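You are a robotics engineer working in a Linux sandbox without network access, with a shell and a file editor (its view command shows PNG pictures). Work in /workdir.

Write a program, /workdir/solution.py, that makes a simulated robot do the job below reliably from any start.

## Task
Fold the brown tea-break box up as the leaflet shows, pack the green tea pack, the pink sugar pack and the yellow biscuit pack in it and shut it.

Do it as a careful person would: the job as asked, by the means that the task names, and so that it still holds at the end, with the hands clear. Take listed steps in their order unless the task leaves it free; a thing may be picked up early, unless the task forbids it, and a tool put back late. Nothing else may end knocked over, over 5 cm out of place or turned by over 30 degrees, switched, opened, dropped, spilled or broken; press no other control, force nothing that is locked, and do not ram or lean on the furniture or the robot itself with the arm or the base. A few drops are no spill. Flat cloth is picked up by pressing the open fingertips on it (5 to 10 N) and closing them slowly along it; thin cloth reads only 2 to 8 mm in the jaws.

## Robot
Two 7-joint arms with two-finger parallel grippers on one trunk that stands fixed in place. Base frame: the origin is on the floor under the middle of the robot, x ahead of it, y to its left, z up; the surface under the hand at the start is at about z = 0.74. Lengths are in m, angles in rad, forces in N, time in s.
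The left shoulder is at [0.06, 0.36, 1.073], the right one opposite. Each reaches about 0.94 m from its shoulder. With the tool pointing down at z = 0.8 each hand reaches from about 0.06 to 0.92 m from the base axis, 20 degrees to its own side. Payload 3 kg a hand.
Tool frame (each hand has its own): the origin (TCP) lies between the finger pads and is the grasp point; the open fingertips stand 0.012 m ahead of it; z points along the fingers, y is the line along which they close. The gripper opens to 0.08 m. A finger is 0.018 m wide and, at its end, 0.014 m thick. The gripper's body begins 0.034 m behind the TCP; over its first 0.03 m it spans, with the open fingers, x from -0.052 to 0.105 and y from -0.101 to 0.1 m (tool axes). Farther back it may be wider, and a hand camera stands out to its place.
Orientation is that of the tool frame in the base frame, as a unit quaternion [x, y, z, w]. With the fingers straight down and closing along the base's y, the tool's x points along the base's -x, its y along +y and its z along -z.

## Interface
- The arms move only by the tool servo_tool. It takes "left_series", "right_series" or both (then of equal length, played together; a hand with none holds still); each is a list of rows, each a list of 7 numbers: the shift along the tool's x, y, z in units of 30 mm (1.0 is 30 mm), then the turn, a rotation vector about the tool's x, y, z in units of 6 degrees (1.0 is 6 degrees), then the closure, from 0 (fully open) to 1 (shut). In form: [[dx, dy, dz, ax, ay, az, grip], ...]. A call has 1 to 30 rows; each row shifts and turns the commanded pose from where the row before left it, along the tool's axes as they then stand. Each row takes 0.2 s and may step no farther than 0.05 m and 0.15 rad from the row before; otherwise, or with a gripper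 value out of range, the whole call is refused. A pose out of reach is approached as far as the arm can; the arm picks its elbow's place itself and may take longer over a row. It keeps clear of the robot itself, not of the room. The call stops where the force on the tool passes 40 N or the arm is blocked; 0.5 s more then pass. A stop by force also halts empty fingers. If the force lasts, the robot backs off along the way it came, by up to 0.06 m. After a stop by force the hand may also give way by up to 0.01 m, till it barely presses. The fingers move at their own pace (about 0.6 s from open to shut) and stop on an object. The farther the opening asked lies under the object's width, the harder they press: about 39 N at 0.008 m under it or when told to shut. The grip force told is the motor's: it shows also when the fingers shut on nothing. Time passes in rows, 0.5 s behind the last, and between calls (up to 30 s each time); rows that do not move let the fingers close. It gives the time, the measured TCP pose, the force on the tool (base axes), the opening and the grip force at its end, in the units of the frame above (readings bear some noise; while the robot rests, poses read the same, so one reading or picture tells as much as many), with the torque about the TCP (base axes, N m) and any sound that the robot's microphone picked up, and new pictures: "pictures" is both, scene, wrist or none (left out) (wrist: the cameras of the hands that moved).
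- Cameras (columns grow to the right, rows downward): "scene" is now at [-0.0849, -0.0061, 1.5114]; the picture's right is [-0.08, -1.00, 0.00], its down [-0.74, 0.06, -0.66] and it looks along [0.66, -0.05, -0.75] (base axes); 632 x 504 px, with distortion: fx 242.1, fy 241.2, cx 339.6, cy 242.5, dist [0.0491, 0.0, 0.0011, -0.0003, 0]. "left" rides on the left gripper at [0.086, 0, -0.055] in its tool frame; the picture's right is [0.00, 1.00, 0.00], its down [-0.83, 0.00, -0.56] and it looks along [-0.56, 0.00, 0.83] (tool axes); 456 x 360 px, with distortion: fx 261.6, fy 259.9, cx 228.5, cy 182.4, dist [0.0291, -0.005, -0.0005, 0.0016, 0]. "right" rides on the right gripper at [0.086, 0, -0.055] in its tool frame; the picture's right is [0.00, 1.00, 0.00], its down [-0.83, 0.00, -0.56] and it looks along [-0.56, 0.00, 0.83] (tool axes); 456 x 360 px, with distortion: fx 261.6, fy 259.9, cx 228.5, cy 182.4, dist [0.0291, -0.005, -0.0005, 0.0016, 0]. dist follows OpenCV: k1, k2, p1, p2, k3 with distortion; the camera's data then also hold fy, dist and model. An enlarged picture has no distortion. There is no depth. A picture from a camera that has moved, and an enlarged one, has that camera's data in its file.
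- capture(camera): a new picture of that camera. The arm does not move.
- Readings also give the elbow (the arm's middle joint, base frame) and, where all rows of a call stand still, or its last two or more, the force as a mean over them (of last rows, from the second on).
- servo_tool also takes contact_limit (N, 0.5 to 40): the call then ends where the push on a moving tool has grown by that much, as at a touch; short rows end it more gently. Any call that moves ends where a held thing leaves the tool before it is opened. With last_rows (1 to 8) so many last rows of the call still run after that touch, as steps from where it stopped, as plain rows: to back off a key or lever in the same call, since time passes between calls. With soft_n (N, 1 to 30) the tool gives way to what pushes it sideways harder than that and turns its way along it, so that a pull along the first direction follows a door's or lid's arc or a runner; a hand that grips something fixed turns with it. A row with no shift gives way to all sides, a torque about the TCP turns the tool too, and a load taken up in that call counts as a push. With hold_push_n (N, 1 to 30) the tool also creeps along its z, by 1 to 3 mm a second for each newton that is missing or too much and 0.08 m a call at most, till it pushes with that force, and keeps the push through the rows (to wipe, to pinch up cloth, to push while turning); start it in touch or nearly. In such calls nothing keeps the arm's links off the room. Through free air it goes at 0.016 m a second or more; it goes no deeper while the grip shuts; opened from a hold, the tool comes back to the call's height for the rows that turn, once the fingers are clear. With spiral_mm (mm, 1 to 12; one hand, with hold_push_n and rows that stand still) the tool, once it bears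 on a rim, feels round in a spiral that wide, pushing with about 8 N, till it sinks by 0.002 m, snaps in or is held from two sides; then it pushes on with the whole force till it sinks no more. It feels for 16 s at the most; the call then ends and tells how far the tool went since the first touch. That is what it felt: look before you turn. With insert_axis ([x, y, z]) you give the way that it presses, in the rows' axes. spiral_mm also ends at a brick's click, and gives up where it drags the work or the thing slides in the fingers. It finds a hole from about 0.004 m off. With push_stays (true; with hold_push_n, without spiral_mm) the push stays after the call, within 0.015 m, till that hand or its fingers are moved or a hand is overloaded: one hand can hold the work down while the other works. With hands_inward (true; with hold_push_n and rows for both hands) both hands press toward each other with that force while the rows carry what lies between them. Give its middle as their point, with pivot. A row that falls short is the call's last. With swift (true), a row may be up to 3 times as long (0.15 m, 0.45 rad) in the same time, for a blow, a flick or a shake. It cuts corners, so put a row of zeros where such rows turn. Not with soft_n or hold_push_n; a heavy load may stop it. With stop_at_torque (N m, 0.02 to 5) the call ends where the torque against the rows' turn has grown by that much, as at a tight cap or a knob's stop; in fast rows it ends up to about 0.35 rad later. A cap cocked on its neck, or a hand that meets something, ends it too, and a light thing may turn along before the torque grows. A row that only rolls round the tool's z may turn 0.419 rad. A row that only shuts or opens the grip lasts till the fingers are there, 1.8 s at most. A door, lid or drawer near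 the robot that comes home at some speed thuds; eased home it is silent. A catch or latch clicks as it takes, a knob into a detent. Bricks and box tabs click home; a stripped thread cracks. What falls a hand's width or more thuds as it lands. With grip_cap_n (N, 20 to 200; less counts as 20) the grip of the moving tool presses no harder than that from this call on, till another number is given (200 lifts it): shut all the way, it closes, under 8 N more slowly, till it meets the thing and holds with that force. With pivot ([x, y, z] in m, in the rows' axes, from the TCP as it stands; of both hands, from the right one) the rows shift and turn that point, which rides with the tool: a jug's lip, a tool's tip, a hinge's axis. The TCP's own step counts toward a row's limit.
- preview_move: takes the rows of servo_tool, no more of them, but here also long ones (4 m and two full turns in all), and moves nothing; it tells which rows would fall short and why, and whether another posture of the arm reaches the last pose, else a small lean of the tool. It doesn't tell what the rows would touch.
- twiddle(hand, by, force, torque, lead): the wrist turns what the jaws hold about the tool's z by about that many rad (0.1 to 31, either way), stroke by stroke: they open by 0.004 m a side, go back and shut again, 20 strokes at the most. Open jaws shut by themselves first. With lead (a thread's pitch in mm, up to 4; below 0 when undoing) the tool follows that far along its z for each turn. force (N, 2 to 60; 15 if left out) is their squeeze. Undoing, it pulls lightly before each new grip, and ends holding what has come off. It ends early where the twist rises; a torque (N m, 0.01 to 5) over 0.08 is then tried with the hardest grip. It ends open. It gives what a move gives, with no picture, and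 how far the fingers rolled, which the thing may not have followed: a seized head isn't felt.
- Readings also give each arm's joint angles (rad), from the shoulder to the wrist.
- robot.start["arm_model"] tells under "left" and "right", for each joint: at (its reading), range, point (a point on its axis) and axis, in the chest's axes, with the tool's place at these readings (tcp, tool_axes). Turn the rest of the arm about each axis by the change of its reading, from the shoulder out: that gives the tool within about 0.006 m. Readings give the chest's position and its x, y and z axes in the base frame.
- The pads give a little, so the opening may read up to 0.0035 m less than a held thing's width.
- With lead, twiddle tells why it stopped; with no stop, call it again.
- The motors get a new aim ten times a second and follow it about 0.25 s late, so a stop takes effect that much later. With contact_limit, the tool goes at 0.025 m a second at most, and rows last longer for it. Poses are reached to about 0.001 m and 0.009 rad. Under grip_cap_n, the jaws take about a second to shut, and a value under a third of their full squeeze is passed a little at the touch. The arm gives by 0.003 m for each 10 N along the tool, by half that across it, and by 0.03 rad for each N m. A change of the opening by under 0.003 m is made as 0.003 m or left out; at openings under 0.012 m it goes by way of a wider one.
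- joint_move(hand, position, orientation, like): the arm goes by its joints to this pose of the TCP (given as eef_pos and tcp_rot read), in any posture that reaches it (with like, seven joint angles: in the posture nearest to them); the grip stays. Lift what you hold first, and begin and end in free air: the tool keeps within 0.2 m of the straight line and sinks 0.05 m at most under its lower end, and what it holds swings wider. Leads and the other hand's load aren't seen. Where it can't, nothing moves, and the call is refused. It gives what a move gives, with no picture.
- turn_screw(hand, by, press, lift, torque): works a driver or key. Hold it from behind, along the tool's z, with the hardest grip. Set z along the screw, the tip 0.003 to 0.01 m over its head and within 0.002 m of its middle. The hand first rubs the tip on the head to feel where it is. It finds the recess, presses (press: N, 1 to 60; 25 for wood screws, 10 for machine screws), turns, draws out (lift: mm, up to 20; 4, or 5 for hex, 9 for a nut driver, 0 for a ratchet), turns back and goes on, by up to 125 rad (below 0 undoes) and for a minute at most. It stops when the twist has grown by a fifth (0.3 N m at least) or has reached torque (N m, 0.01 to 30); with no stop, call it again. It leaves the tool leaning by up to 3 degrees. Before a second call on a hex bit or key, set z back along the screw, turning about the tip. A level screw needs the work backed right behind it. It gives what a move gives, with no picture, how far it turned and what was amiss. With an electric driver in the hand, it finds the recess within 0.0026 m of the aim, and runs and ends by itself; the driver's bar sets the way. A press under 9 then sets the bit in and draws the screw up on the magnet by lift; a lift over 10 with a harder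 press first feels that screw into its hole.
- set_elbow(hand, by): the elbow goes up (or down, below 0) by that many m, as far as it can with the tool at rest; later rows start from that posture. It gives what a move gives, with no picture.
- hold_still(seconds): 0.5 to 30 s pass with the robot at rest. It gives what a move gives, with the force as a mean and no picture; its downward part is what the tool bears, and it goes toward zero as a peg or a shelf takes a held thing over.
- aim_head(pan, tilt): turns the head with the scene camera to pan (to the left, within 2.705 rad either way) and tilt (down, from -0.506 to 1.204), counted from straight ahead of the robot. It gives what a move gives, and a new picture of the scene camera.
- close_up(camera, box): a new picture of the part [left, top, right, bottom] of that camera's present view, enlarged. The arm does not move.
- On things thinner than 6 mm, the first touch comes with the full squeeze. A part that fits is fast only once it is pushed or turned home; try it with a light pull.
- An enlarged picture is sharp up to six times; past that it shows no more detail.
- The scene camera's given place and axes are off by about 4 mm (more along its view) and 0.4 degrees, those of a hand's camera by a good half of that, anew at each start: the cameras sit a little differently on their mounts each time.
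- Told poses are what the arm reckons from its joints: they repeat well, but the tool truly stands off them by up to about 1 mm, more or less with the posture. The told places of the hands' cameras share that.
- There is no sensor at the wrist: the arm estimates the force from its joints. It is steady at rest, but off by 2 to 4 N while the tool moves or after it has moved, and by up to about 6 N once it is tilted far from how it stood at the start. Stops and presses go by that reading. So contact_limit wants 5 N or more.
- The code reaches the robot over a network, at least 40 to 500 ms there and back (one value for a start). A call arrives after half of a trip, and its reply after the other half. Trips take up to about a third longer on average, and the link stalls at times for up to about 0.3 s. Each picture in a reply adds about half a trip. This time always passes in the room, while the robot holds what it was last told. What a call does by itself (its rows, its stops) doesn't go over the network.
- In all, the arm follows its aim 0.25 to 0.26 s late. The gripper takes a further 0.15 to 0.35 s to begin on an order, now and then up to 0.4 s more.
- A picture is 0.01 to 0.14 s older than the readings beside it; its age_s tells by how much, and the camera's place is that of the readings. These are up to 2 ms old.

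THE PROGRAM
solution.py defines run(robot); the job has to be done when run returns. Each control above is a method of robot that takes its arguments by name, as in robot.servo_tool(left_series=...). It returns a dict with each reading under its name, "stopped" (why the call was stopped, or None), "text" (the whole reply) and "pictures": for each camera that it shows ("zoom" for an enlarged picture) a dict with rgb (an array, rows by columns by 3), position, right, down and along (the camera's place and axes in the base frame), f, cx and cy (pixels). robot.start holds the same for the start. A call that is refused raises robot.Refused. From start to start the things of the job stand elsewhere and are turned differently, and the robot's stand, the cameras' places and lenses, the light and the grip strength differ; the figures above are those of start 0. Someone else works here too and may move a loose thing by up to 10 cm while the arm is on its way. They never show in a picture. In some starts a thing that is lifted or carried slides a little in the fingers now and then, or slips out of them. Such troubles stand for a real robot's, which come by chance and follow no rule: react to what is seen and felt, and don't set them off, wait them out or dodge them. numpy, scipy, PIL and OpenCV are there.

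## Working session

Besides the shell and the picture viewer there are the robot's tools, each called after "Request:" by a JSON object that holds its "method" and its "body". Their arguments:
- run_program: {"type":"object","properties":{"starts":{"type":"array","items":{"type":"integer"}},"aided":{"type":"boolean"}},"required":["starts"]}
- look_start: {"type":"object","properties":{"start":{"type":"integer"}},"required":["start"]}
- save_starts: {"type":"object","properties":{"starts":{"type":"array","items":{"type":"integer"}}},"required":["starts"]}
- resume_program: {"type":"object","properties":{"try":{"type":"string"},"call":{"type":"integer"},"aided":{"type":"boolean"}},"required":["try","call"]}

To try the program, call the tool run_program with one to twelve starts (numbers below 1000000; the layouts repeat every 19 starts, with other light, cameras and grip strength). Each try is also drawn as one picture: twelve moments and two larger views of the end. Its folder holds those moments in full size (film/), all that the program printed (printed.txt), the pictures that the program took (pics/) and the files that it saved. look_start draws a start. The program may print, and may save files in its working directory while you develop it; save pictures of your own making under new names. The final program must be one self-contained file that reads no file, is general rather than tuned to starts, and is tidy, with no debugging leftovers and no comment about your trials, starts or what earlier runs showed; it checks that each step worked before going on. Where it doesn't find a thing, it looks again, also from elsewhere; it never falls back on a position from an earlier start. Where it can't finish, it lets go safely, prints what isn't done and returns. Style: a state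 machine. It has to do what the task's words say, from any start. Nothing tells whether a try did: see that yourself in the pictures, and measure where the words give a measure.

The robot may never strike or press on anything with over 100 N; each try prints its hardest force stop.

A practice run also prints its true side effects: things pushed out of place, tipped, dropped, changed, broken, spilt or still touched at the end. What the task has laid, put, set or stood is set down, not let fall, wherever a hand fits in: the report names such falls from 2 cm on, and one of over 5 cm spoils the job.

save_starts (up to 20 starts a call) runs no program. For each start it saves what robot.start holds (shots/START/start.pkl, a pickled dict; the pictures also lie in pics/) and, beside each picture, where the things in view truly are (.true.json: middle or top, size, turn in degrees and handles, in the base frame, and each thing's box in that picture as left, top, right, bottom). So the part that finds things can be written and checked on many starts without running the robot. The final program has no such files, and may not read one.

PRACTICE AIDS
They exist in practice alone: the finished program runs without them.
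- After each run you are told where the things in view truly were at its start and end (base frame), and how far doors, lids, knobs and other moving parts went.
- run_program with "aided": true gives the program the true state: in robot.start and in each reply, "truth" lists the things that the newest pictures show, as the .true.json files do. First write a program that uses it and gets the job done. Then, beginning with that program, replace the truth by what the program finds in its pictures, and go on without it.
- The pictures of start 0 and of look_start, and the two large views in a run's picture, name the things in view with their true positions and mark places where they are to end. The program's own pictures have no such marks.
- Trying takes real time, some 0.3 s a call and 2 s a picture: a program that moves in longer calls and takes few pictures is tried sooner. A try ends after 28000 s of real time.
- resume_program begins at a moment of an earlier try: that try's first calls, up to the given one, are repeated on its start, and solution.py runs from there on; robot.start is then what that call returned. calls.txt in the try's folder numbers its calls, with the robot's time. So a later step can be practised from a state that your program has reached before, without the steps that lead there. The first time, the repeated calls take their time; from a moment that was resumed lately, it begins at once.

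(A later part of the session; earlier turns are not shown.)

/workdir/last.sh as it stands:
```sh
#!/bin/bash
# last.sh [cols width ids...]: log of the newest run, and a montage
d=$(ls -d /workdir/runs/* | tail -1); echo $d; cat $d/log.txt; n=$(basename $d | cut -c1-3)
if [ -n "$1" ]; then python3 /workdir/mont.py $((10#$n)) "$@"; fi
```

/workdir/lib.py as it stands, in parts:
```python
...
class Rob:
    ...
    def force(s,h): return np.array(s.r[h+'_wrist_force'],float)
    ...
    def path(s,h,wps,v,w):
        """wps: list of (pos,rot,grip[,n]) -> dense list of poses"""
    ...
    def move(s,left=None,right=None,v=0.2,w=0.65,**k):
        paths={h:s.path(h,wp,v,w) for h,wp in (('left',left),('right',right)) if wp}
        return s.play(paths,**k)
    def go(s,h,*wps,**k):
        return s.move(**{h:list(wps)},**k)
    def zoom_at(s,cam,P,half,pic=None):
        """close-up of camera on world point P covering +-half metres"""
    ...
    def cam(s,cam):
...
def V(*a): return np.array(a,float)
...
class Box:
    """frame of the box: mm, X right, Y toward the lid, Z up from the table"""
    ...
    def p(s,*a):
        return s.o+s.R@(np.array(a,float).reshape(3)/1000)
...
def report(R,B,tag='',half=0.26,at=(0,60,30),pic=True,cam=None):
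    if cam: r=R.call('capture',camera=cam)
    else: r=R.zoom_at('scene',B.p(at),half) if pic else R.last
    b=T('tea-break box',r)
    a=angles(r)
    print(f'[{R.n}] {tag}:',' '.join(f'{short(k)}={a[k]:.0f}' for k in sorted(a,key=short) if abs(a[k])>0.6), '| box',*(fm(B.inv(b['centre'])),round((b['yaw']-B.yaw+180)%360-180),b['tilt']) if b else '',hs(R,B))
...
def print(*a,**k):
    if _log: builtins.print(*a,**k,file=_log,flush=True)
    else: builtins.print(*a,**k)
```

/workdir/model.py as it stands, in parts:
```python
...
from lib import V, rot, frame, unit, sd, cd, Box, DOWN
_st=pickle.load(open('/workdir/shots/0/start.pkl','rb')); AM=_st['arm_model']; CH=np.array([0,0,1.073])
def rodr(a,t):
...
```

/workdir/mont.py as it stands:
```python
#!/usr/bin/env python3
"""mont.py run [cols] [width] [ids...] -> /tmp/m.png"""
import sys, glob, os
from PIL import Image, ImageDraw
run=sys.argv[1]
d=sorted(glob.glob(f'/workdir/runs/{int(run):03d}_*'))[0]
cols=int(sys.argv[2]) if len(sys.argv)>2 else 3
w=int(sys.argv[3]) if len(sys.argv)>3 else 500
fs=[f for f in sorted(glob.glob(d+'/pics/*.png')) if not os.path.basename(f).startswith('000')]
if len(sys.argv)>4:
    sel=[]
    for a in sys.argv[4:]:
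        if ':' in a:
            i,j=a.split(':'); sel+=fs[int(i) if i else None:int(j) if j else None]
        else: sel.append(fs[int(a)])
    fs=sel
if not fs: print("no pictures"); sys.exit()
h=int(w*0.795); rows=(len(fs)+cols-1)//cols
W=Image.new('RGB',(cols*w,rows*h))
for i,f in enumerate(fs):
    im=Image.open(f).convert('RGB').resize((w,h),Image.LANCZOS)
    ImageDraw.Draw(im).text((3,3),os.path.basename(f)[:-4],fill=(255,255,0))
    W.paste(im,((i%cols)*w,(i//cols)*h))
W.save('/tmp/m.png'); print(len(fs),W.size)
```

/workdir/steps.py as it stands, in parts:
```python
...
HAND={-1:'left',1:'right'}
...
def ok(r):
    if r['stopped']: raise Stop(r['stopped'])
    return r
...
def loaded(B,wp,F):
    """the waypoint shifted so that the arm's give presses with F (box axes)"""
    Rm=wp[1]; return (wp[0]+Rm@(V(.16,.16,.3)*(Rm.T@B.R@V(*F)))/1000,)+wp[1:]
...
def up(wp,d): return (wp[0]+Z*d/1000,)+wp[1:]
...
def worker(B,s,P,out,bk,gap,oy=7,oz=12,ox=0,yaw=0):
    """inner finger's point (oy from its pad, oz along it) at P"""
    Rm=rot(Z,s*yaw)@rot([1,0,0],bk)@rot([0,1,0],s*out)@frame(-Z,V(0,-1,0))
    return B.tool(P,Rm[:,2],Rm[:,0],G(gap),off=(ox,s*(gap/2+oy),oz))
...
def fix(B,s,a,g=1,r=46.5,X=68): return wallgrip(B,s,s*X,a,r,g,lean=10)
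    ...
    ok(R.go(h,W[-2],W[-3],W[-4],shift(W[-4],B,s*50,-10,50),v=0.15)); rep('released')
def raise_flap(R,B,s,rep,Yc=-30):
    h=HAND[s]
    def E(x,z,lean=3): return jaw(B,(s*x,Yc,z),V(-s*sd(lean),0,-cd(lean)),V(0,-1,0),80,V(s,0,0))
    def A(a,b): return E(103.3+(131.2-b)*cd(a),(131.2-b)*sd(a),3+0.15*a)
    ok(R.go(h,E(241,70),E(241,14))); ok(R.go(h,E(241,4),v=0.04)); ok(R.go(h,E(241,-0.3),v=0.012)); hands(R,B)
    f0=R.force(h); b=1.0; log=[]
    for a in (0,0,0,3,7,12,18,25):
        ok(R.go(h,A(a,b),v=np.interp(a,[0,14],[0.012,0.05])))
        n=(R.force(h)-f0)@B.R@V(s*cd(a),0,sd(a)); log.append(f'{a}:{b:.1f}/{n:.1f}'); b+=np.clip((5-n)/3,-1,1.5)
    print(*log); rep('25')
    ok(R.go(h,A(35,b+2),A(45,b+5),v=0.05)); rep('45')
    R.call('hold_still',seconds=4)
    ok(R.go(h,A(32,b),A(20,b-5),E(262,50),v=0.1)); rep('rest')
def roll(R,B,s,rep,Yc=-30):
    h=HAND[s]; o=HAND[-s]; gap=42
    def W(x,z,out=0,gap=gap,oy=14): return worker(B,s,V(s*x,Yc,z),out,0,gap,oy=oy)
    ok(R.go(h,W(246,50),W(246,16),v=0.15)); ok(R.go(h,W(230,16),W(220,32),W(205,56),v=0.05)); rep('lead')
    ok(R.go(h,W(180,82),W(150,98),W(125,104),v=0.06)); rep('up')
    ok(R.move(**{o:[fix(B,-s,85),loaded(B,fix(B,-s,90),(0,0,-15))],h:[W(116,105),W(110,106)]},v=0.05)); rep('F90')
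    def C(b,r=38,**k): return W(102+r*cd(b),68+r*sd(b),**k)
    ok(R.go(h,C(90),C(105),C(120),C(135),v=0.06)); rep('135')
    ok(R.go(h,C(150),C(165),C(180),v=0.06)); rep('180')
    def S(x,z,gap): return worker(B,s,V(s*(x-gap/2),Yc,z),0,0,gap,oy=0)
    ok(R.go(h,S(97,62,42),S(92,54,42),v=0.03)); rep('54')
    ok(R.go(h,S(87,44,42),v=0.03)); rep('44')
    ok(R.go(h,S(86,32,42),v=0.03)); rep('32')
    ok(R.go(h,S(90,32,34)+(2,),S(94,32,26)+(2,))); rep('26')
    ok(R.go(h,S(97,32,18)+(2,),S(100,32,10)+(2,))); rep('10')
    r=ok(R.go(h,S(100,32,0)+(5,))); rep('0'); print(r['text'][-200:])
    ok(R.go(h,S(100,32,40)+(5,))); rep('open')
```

```bash
cd /workdir; grep -n "" runs/041_start1/calls.txt | sed -n '74,80p' | tr '\n' ';'
python3 - <<'E'
s=open('steps.py').read()
a=s.index('def raise_flap'); b=s.index("    ok(R.go(h,W(180,82)")
s=s[:a]+'''def nudge(R,B,s,rep):
    h=HAND[s]
    N=lambda y,z: worker(B,s,V(s*108,y,z),0,25,0,oy=0)
    ok(R.go(h,N(14,85))); ok(R.go(h,N(20,62),N(18,50),v=0.05)); rep('nudged')
    ok(R.go(h,N(20,62),v=0.03)); ok(R.go(h,N(10,90))); rep('left')
def roll(R,B,s,rep,Yc=-30):
    h=HAND[s]; o=HAND[-s]; gap=42
    def W(x,z,out=0,gap=gap,oy=14): return worker(B,s,V(s*x,Yc,z),out,0,gap,oy=oy)
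    ok(R.move(**{h:[W(243,70),W(243,20)]})); ok(R.move(**{h:[W(243,4)],o:[up(fix(B,-s,83),22)]},v=0.05)); rep('tilted')
    f0=R.force(h); x=236; log=[]
    for i in range(8):
        ok(R.go(h,W(x,4),v=0.02)); n=(R.force(h)-f0)@B.R@V(s,0,0); log.append(f'{x:.1f}/{n:.1f}')
        if n>3.5: break
        x-=1.5
    print(*log)
    ok(R.move(**{h:[W(x-1,4),W(x-2.5,4)],o:[up(fix(B,-s,82),11),loaded(B,fix(B,-s,80),(0,0,-15))]},v=0.03)); rep('down')
    ok(R.go(h,W(x-6,14),W(x-13,30),W(205,56),v=0.05)); rep('lead')
'''+s[b:]
s=s.replace("; print(r['text'][-200:])","")
open('steps.py','w').write(s)
E
cat > solution.py <<'E'
import sys; sys.path.insert(0,'/workdir')
from steps import *
def run(robot):
    R=Rob(robot); R.cam('scene')
    B2=Box(.53,0.05,-90)
    R.cmd['left']=loaded(B2,fix(B2,-1,80),(0,0,-22))[:2]
    def rep(tag,Bx=B2): report(R,Bx,tag,half=0.15,at=(110,0,60))
    try:
        nudge(R,B2,1,rep)
        roll(R,B2,1,rep)
    except Stop: pass
E
```

```text
74:74 126.2 s close_up;75:75 131.8 s hold_still;76:76 134.3 s servo_tool;77:77 134.4 s close_up;78:78 137.2 s servo_tool;79:79 138.2 s servo_tool;80:80 139.2 s servo_tool;
```

Request:
{"method": "resume_program", "body": {"try": "041_start1", "call": 77, "aided": true}}

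```text
start 1: the program ran to its end; ended at 162 s after 29 calls; force stops 1, the hardest at 42 N; side effects: tea mailer front is still touched; tea mailer right side is still touched; tea mailer right inner is still touched; picture: runs/042_start1/film.png
truly, at the start (base frame, m): brown tea-break box middle [0.456, 0.022, 0.741], turned -88.0 degrees; green tea pack middle [0.764, 0.262, 0.749], turned 165.0 degrees; brown tea-break box inside top [0.46, 0.022, 0.743], turned -88.0 degrees; pink sugar pack middle [0.527, -0.311, 0.748], turned -104.0 degrees; yellow biscuit pack middle [0.62, -0.225, 0.749], turned 92.0 degrees; brown tea-break box right lid wing middle [0.639, -0.088, 0.741], turned to 0.0 degrees (shut 90.0, open 0.0); brown tea-break box right inner wall middle [0.462, -0.182, 0.741], turned to 0.0 degrees (shut 90.0, open 0.0); brown tea-break box right back ear middle [0.549, -0.102, 0.741], turned to 0.0 degrees (shut 90.0, open 0.0); brown tea-break box left back ear middle [0.541, 0.15, 0.741], turned to 0.0 degrees (shut 90.0, open 0.0); brown tea-break box right wall top middle [0.461, -0.148, 0.741], turned to 0.0 degrees (shut 90.0, open 0.0); brown tea-break box left lid wing middle [0.633, 0.142, 0.741], turned to 0.0 degrees (shut 90.0, open 0.0); brown tea-break box left outer wall middle [0.452, 0.157, 0.741], turned to -0.0 degrees (shut 90.0, open 0.0); brown tea-break box left wall top middle [0.451, 0.191, 0.741], turned to 0.0 degrees (shut 90.0, open 0.0); brown tea-break box back wall middle [0.547, 0.024, 0.741], turned to -0.0 degrees (shut 90.0, open 0.0); brown tea-break box right outer wall middle [0.46, -0.113, 0.741], turned to -0.0 degrees (shut 90.0, open 0.0); brown tea-break box left inner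 wall middle [0.45, 0.226, 0.741], turned to 0.0 degrees (shut 90.0, open 0.0)
truly, at the end (base frame, m): brown tea-break box middle [0.532, 0.05, 0.741], turned -89.0 degrees; brown tea-break box inside top [0.536, 0.05, 0.743], turned -89.0 degrees; pink sugar pack middle [0.527, -0.311, 0.748], turned -104.0 degrees; yellow biscuit pack middle [0.622, -0.225, 0.749], turned 90.0 degrees; brown tea-break box right inner wall middle [0.533, -0.021, 0.798], turned to 86.3 degrees (shut 90.0, open 0.0); brown tea-break box right wall top middle [0.533, -0.051, 0.808], turned to 27.5 degrees (shut 90.0, open 0.0); brown tea-break box right front ear middle [0.5, -0.049, 0.772], turned to 92.1 degrees (shut 90.0, open 0.0); brown tea-break box right outer wall middle [0.533, -0.053, 0.773], turned to 90.4 degrees (shut 90.0, open 0.0); brown tea-break box left front ear middle [0.471, 0.175, 0.772], turned to -0.0 degrees (shut 90.0, open 0.0); brown tea-break box front wall middle [0.473, 0.049, 0.773], turned to 89.0 degrees (shut 90.0, open 0.0); brown tea-break box left outer wall middle [0.53, 0.185, 0.742], turned to 0.1 degrees (shut 90.0, open 0.0); brown tea-break box left wall top middle [0.53, 0.22, 0.742], turned to -0.2 degrees (shut 90.0, open 0.0); brown tea-break box back wall middle [0.597, 0.051, 0.773], turned to 79.0 degrees (shut 90.0, open 0.0); brown tea-break box left back ear middle [0.596, 0.177, 0.771], turned to -1.1 degrees (shut 90.0, open 0.0); brown tea-break box lid middle [0.603, 0.051, 0.861], turned to 10.7 degrees (shut 90.0, open 0.0); brown tea-break box left inner wall middle [0.53, 0.254, 0.742], turned to 0.1 degrees (shut 90.0, open 0.0)
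truly, parts that move: brown tea-break box right lid wing turns from 90 (shut) to 0 (open) degrees: 0 at the start, 0 to 8.2 on the way, 8.1 at the end; brown tea-break box right inner wall turns from 90 (shut) to 0 (open) degrees: 0 at the start, -0.1 to 86.3 on the way, 86.3 at the end; brown tea-break box right back ear turns from 90 (shut) to 0 (open) degrees: 0 at the start, -1.2 to 131.5 on the way, 106.2 at the end; brown tea-break box left back ear turns from 90 (shut) to 0 (open) degrees: 0 at the start, -1.2 to 0 on the way, -1.1 at the end; brown tea-break box right wall top turns from 90 (shut) to 0 (open) degrees: 0 at the start, -0.1 to 65.1 on the way, 27.5 at the end; brown tea-break box left lid wing turns from 90 (shut) to 0 (open) degrees: 0 at the start, 0 to 0.2 on the way, 0.2 at the end; brown tea-break box left outer wall turns from 90 (shut) to 0 (open) degrees: -0 at the start, -0 to 0.1 on the way, 0.1 at the end; brown tea-break box left wall top turns from 90 (shut) to 0 (open) degrees: 0 at the start, -0.2 to 0 on the way, -0.2 at the end
```

```bash
cd /workdir; ./last.sh 4 380 -8:
```

```text
/workdir/runs/042_start1
[3] nudged: B=81 F=78 rBe=76 rFe=82 rLw=8 | box (-1,4,1) 2 0 | l(-64.1,-63.0,29.7) F(0,-3,13) g2.9 | r(107.4,17.0,52.3) F(3,-5,8) e-0.15
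[6] left: B=79 F=79 L=11 rBe=75 rFe=82 rLw=8 | box (-1,4,2) 2 0 | l(-64.2,-63.1,29.6) F(-1,-3,13) g2.9 | r(108.5,10.1,89.0) F(0,-1,2) e-0.16
[9] tilted: B=78 F=72 lBe=-1 | box (-1,-1,12) 0 10 | l(-65.3,-63.7,52.7) F(1,-4,-2) g2.9 | r(278.8,-29.3,3.5) F(-0,-1,2) g42.5 e-0.25
236.0/1.0 234.5/3.2 233.0/4.9
[14] down: B=78 F=80 lBe=-1 rI=4 rO=3 rT=4 | box (-2,-1,2) 0 0 | l(-66.1,-65.6,30.8) F(-5,-5,14) g2.9 | r(268.0,-29.3,3.6) F(6,0,0) g41.4 e-0.24
[16] lead: B=78 F=80 lBe=-1 rBe=75 rFe=82 rI=17 rO=11 rT=28 | box (-2,0,2) 0 0 | l(-66.1,-65.5,30.7) F(-4,-6,13) g2.9 | r(240.9,-29.9,55.4) F(5,-1,1) g42.1 e-0.25
[18] up: B=77 F=79 lBe=-1 rBe=77 rFe=82 rI=16 rLw=8 rO=51 rT=44 | box (-2,0,2) 1 0 | l(-65.6,-65.5,30.6) F(-3,-6,15) g2.9 | r(160.5,-30.4,104.0) F(3,-0,1) g42.1 e-0.25
[20] F90: B=76 F=90 lBe=-1 rBe=80 rFe=87 rI=15 rLw=8 rO=59 rT=46 | box (0,0,2) 1 0 | l(-64.5,-59.3,31.3) F(-2,-6,11) g2.9 | r(145.7,-30.3,106.3) F(1,-1,2) g42.5 e-0.24
[22] 135: B=76 F=90 lBe=-1 rBe=84 rFe=88 rI=15 rLw=8 rO=74 rT=59 | box (0,1,1) 1 0 | l(-64.3,-59.3,31.2) F(-2,-5,12) g2.9 | r(110.1,-30.1,94.5) F(2,-1,2) g42.5 e-0.22
[24] 180: B=76 F=90 lBe=-1 rBe=88 rFe=89 rI=37 rLw=8 rO=77 rT=65 | box (0,1,1) 1 0 | l(-64.2,-59.3,31.2) F(-3,-5,11) g2.9 | r(98.6,-30.1,70.0) F(-0,-2,7) g42.5 e-0.20
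[26] 54: B=78 F=90 rBe=108 rFe=90 rI=72 rLw=8 rO=89 rT=37 | box (0,1,1) 1 0 | l(-64.2,-59.4,31.1) F(-1,-4,10) g2.9 | r(88.6,-29.9,60.3) F(-3,-4,15) g43.2 e-0.20
[28] 44: B=79 F=89 rBe=111 rFe=114 rI=80 rLw=8 rO=91 rT=31 | box (0,1,1) 1 0 | l(-63.8,-59.7,30.9) F(-1,-3,7) g2.9 | r(84.7,-28.5,56.5) F(2,-7,30) g42.5 e-0.20
  STOPPED: stopped in row 3 (right hand): the force on the tool passed its limit at 42 N (the readings are from after the stop); the commanded pose is now the me
8 (1520, 604)
```

```bash
cd /workdir; grep -n "" runs/042_start1/calls.txt | sed -n '92,107p' | tr '\n' ';'; python3 mont.py 42 3 500 -3:
```

```text
92:92 150.3 s servo_tool;93:93 150.4 s close_up;94:94 153.0 s servo_tool;95:95 153.1 s close_up;96:96 154.2 s servo_tool;97:97 154.2 s close_up;98:98 155.7 s servo_tool;99:99 155.8 s close_up;100:100 157.0 s servo_tool;101:101 157.1 s close_up;102:102 158.6 s servo_tool;103:103 158.6 s close_up;104:104 160.0 s servo_tool;105:105 160.1 s close_up;106:106 161.5 s servo_tool;3 (1500, 397)
```

View /tmp/m.png

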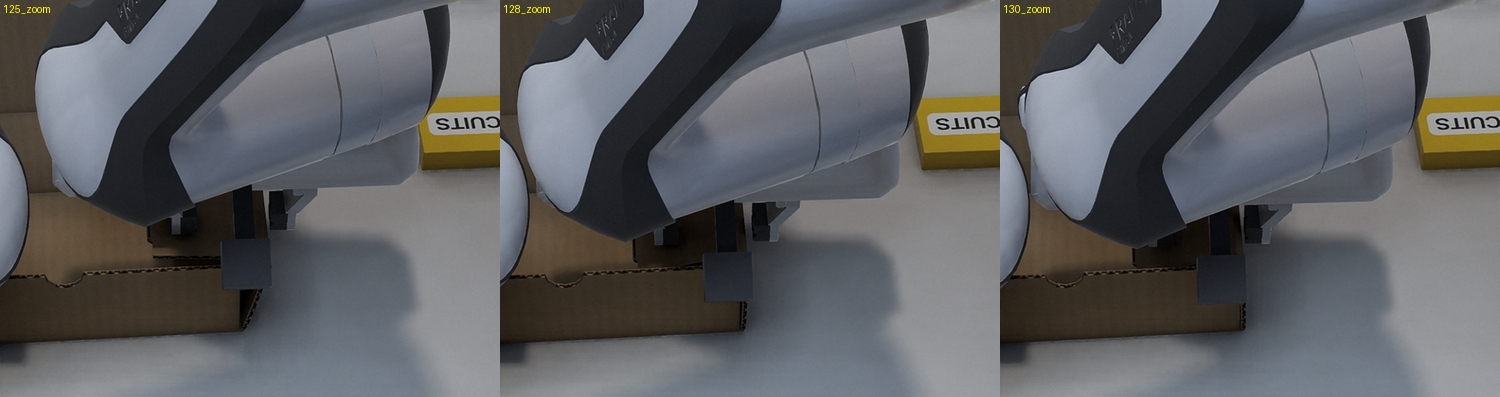

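```bash
cd /workdir; cat > solution.py <<'E'
import sys; sys.path.insert(0,'/workdir')
from steps import *
def run(robot):
    R=Rob(robot); R.cam('scene')
    B=Box(.53,0.05,-90); s=1; h='right'
    R.cmd['left']=loaded(B,fix(B,-1,90),(0,0,-15))[:2]
    def rep(tag):
        R.zoom_at('left',B.p(90,0,45),0.09); report(R,B,tag,pic=False)
    def S(x,z,gap): return worker(B,s,V(s*(x-gap/2),-30,z),0,0,gap,oy=0)
    try:
        rep('135')
        ok(R.go(h,S(100,90,42),S(86,84,42),v=0.04)); rep('a')
        ok(R.go(h,S(83,76,42),v=0.03)); rep('b')
        ok(R.go(h,S(83,68,42),v=0.03)); rep('c')
        ok(R.go(h,S(83,60,42),v=0.03)); rep('d')
        ok(R.go(h,S(84,52,42),v=0.03)); rep('e')
        ok(R.go(h,S(84,44,42),v=0.03)); rep('f')
    except Stop: pass
E
```

```text
(no output)
```

Request:
{"method": "resume_program", "body": {"try": "042_start1", "call": 99, "aided": true}}

```text
start 1: the program ran to its end; ended at 163 s after 13 calls; force stops 0; side effects: tea mailer front is still touched; tea mailer right side is still touched; tea mailer right inner is still touched; picture: runs/043_start1/film.png
truly, at the start (base frame, m): brown tea-break box middle [0.456, 0.022, 0.741], turned -88.0 degrees; green tea pack middle [0.764, 0.262, 0.749], turned 165.0 degrees; brown tea-break box inside top [0.46, 0.022, 0.743], turned -88.0 degrees; pink sugar pack middle [0.527, -0.311, 0.748], turned -104.0 degrees; yellow biscuit pack middle [0.62, -0.225, 0.749], turned 92.0 degrees; brown tea-break box right lid wing middle [0.639, -0.088, 0.741], turned to 0.0 degrees (shut 90.0, open 0.0); brown tea-break box right inner wall middle [0.462, -0.182, 0.741], turned to 0.0 degrees (shut 90.0, open 0.0); brown tea-break box right back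 ear middle [0.549, -0.102, 0.741], turned to 0.0 degrees (shut 90.0, open 0.0); brown tea-break box left back ear middle [0.541, 0.15, 0.741], turned to 0.0 degrees (shut 90.0, open 0.0); brown tea-break box right wall top middle [0.461, -0.148, 0.741], turned to 0.0 degrees (shut 90.0, open 0.0); brown tea-break box left lid wing middle [0.633, 0.142, 0.741], turned to 0.0 degrees (shut 90.0, open 0.0); brown tea-break box left outer wall middle [0.452, 0.157, 0.741], turned to -0.0 degrees (shut 90.0, open 0.0); brown tea-break box left wall top middle [0.451, 0.191, 0.741], turned to 0.0 degrees (shut 90.0, open 0.0); brown tea-break box back wall middle [0.547, 0.024, 0.741], turned to -0.0 degrees (shut 90.0, open 0.0); brown tea-break box right outer wall middle [0.46, -0.113, 0.741], turned to -0.0 degrees (shut 90.0, open 0.0); brown tea-break box left inner wall middle [0.45, 0.226, 0.741], turned to 0.0 degrees (shut 90.0, open 0.0)
truly, at the end (base frame, m): brown tea-break box middle [0.531, 0.05, 0.741], turned -89.0 degrees; brown tea-break box inside top [0.535, 0.05, 0.743], turned -89.0 degrees; pink sugar pack middle [0.527, -0.311, 0.748], turned -104.0 degrees; yellow biscuit pack middle [0.622, -0.225, 0.749], turned 90.0 degrees; brown tea-break box right front ear middle [0.499, -0.05, 0.772], turned to 89.6 degrees (shut 90.0, open 0.0); brown tea-break box right inner wall middle [0.532, -0.023, 0.79], turned to 72.3 degrees (shut 90.0, open 0.0); brown tea-break box right wall top middle [0.532, -0.051, 0.807], turned to 54.4 degrees (shut 90.0, open 0.0); brown tea-break box right outer wall middle [0.532, -0.053, 0.773], turned to 89.8 degrees (shut 90.0, open 0.0); brown tea-break box left front ear middle [0.47, 0.176, 0.772], turned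 to -0.0 degrees (shut 90.0, open 0.0); brown tea-break box front wall middle [0.472, 0.049, 0.773], turned to 89.6 degrees (shut 90.0, open 0.0); brown tea-break box right back ear middle [0.572, -0.048, 0.777], turned to 93.6 degrees (shut 90.0, open 0.0); brown tea-break box left outer wall middle [0.529, 0.185, 0.742], turned to 0.1 degrees (shut 90.0, open 0.0); brown tea-break box left wall top middle [0.529, 0.22, 0.742], turned to -0.2 degrees (shut 90.0, open 0.0); brown tea-break box back wall middle [0.597, 0.051, 0.772], turned to 76.8 degrees (shut 90.0, open 0.0); brown tea-break box lid middle [0.607, 0.051, 0.86], turned to 10.8 degrees (shut 90.0, open 0.0); brown tea-break box left inner wall middle [0.529, 0.254, 0.742], turned to 0.1 degrees (shut 90.0, open 0.0)
truly, parts that move: brown tea-break box right lid wing turns from 90 (shut) to 0 (open) degrees: 0 at the start, 0 to 8.2 on the way, 8.1 at the end; brown tea-break box right inner wall turns from 90 (shut) to 0 (open) degrees: 0 at the start, -0.1 to 72.3 on the way, 72.3 at the end; brown tea-break box right back ear turns from 90 (shut) to 0 (open) degrees: 0 at the start, 0 to 99.4 on the way, 93.6 at the end; brown tea-break box left back ear turns from 90 (shut) to 0 (open) degrees: 0 at the start, 0 to 0 on the way, 0 at the end; brown tea-break box right wall top turns from 90 (shut) to 0 (open) degrees: 0 at the start, -0.1 to 66.8 on the way, 54.4 at the end; brown tea-break box left lid wing turns from 90 (shut) to 0 (open) degrees: 0 at the start, 0 to 0.2 on the way, 0.2 at the end; brown tea-break box left outer wall turns from 90 (shut) to 0 (open) degrees: -0 at the start, -0 to 0.1 on the way, 0.1 at the end; brown tea-break box left wall top turns from 90 (shut) to 0 (open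) degrees: 0 at the start, -0.2 to 0 on the way, -0.2 at the end
```

```bash
cd /workdir; ./last.sh 4 400 1:
```

```text
/workdir/runs/043_start1
[1] 135: B=76 F=90 L=11 rBe=84 rFe=88 rI=15 rLw=8 rO=74 rT=59 | box (0,1,1) 1 0 | l(-64.3,-59.3,31.1) F(-2,-5,12) g2.9 | r(110.2,-30.2,94.6) F(2,-1,2) g42.5 e-0.22
[3] a: B=76 F=90 L=11 rBe=96 rFe=90 rI=14 rLw=8 rO=90 rT=59 | box (0,1,1) 1 0 | l(-64.2,-59.3,31.0) F(-1,-4,10) g2.9 | r(86.2,-29.7,84.0) F(1,-1,3) g42.5 e-0.20
[5] b: B=76 F=90 L=11 rBe=98 rFe=90 rI=19 rLw=8 rO=90 rT=63 | box (0,1,1) 1 0 | l(-64.1,-59.3,31.0) F(-2,-4,9) g2.9 | r(83.6,-29.6,76.1) F(2,-1,3) g42.1 e-0.20
[7] c: B=77 F=90 L=11 rBe=99 rFe=90 rI=24 rLw=8 rO=90 rT=67 | box (0,1,1) 1 0 | l(-64.1,-59.3,31.0) F(-2,-5,12) g2.9 | r(82.7,-29.7,68.4) F(1,-1,4) g42.5 e-0.20
[9] d: B=77 F=90 L=11 rBe=99 rFe=90 rI=32 rLw=8 rO=90 rT=65 | box (0,1,1) 1 0 | l(-64.1,-59.3,30.9) F(-1,-2,6) g2.9 | r(83.1,-29.8,64.5) F(2,-4,14) g42.5 e-0.20
[11] e: B=77 F=90 L=11 rBe=96 rFe=90 rI=61 rLw=8 rO=90 rT=56 | box (0,1,1) 1 0 | l(-64.1,-59.3,30.9) F(-1,-5,11) g2.9 | r(83.6,-29.8,52.2) F(0,-1,5) g42.5 e-0.20
[13] f: B=77 F=90 L=11 rBe=94 rFe=90 rI=72 rLw=8 rO=90 rT=54 | box (0,1,1) 1 0 | l(-64.0,-59.3,30.9) F(-2,-4,9) g2.9 | r(84.1,-30.0,45.1) F(-2,0,5) g42.5 e-0.20
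7 (1600, 636)
```

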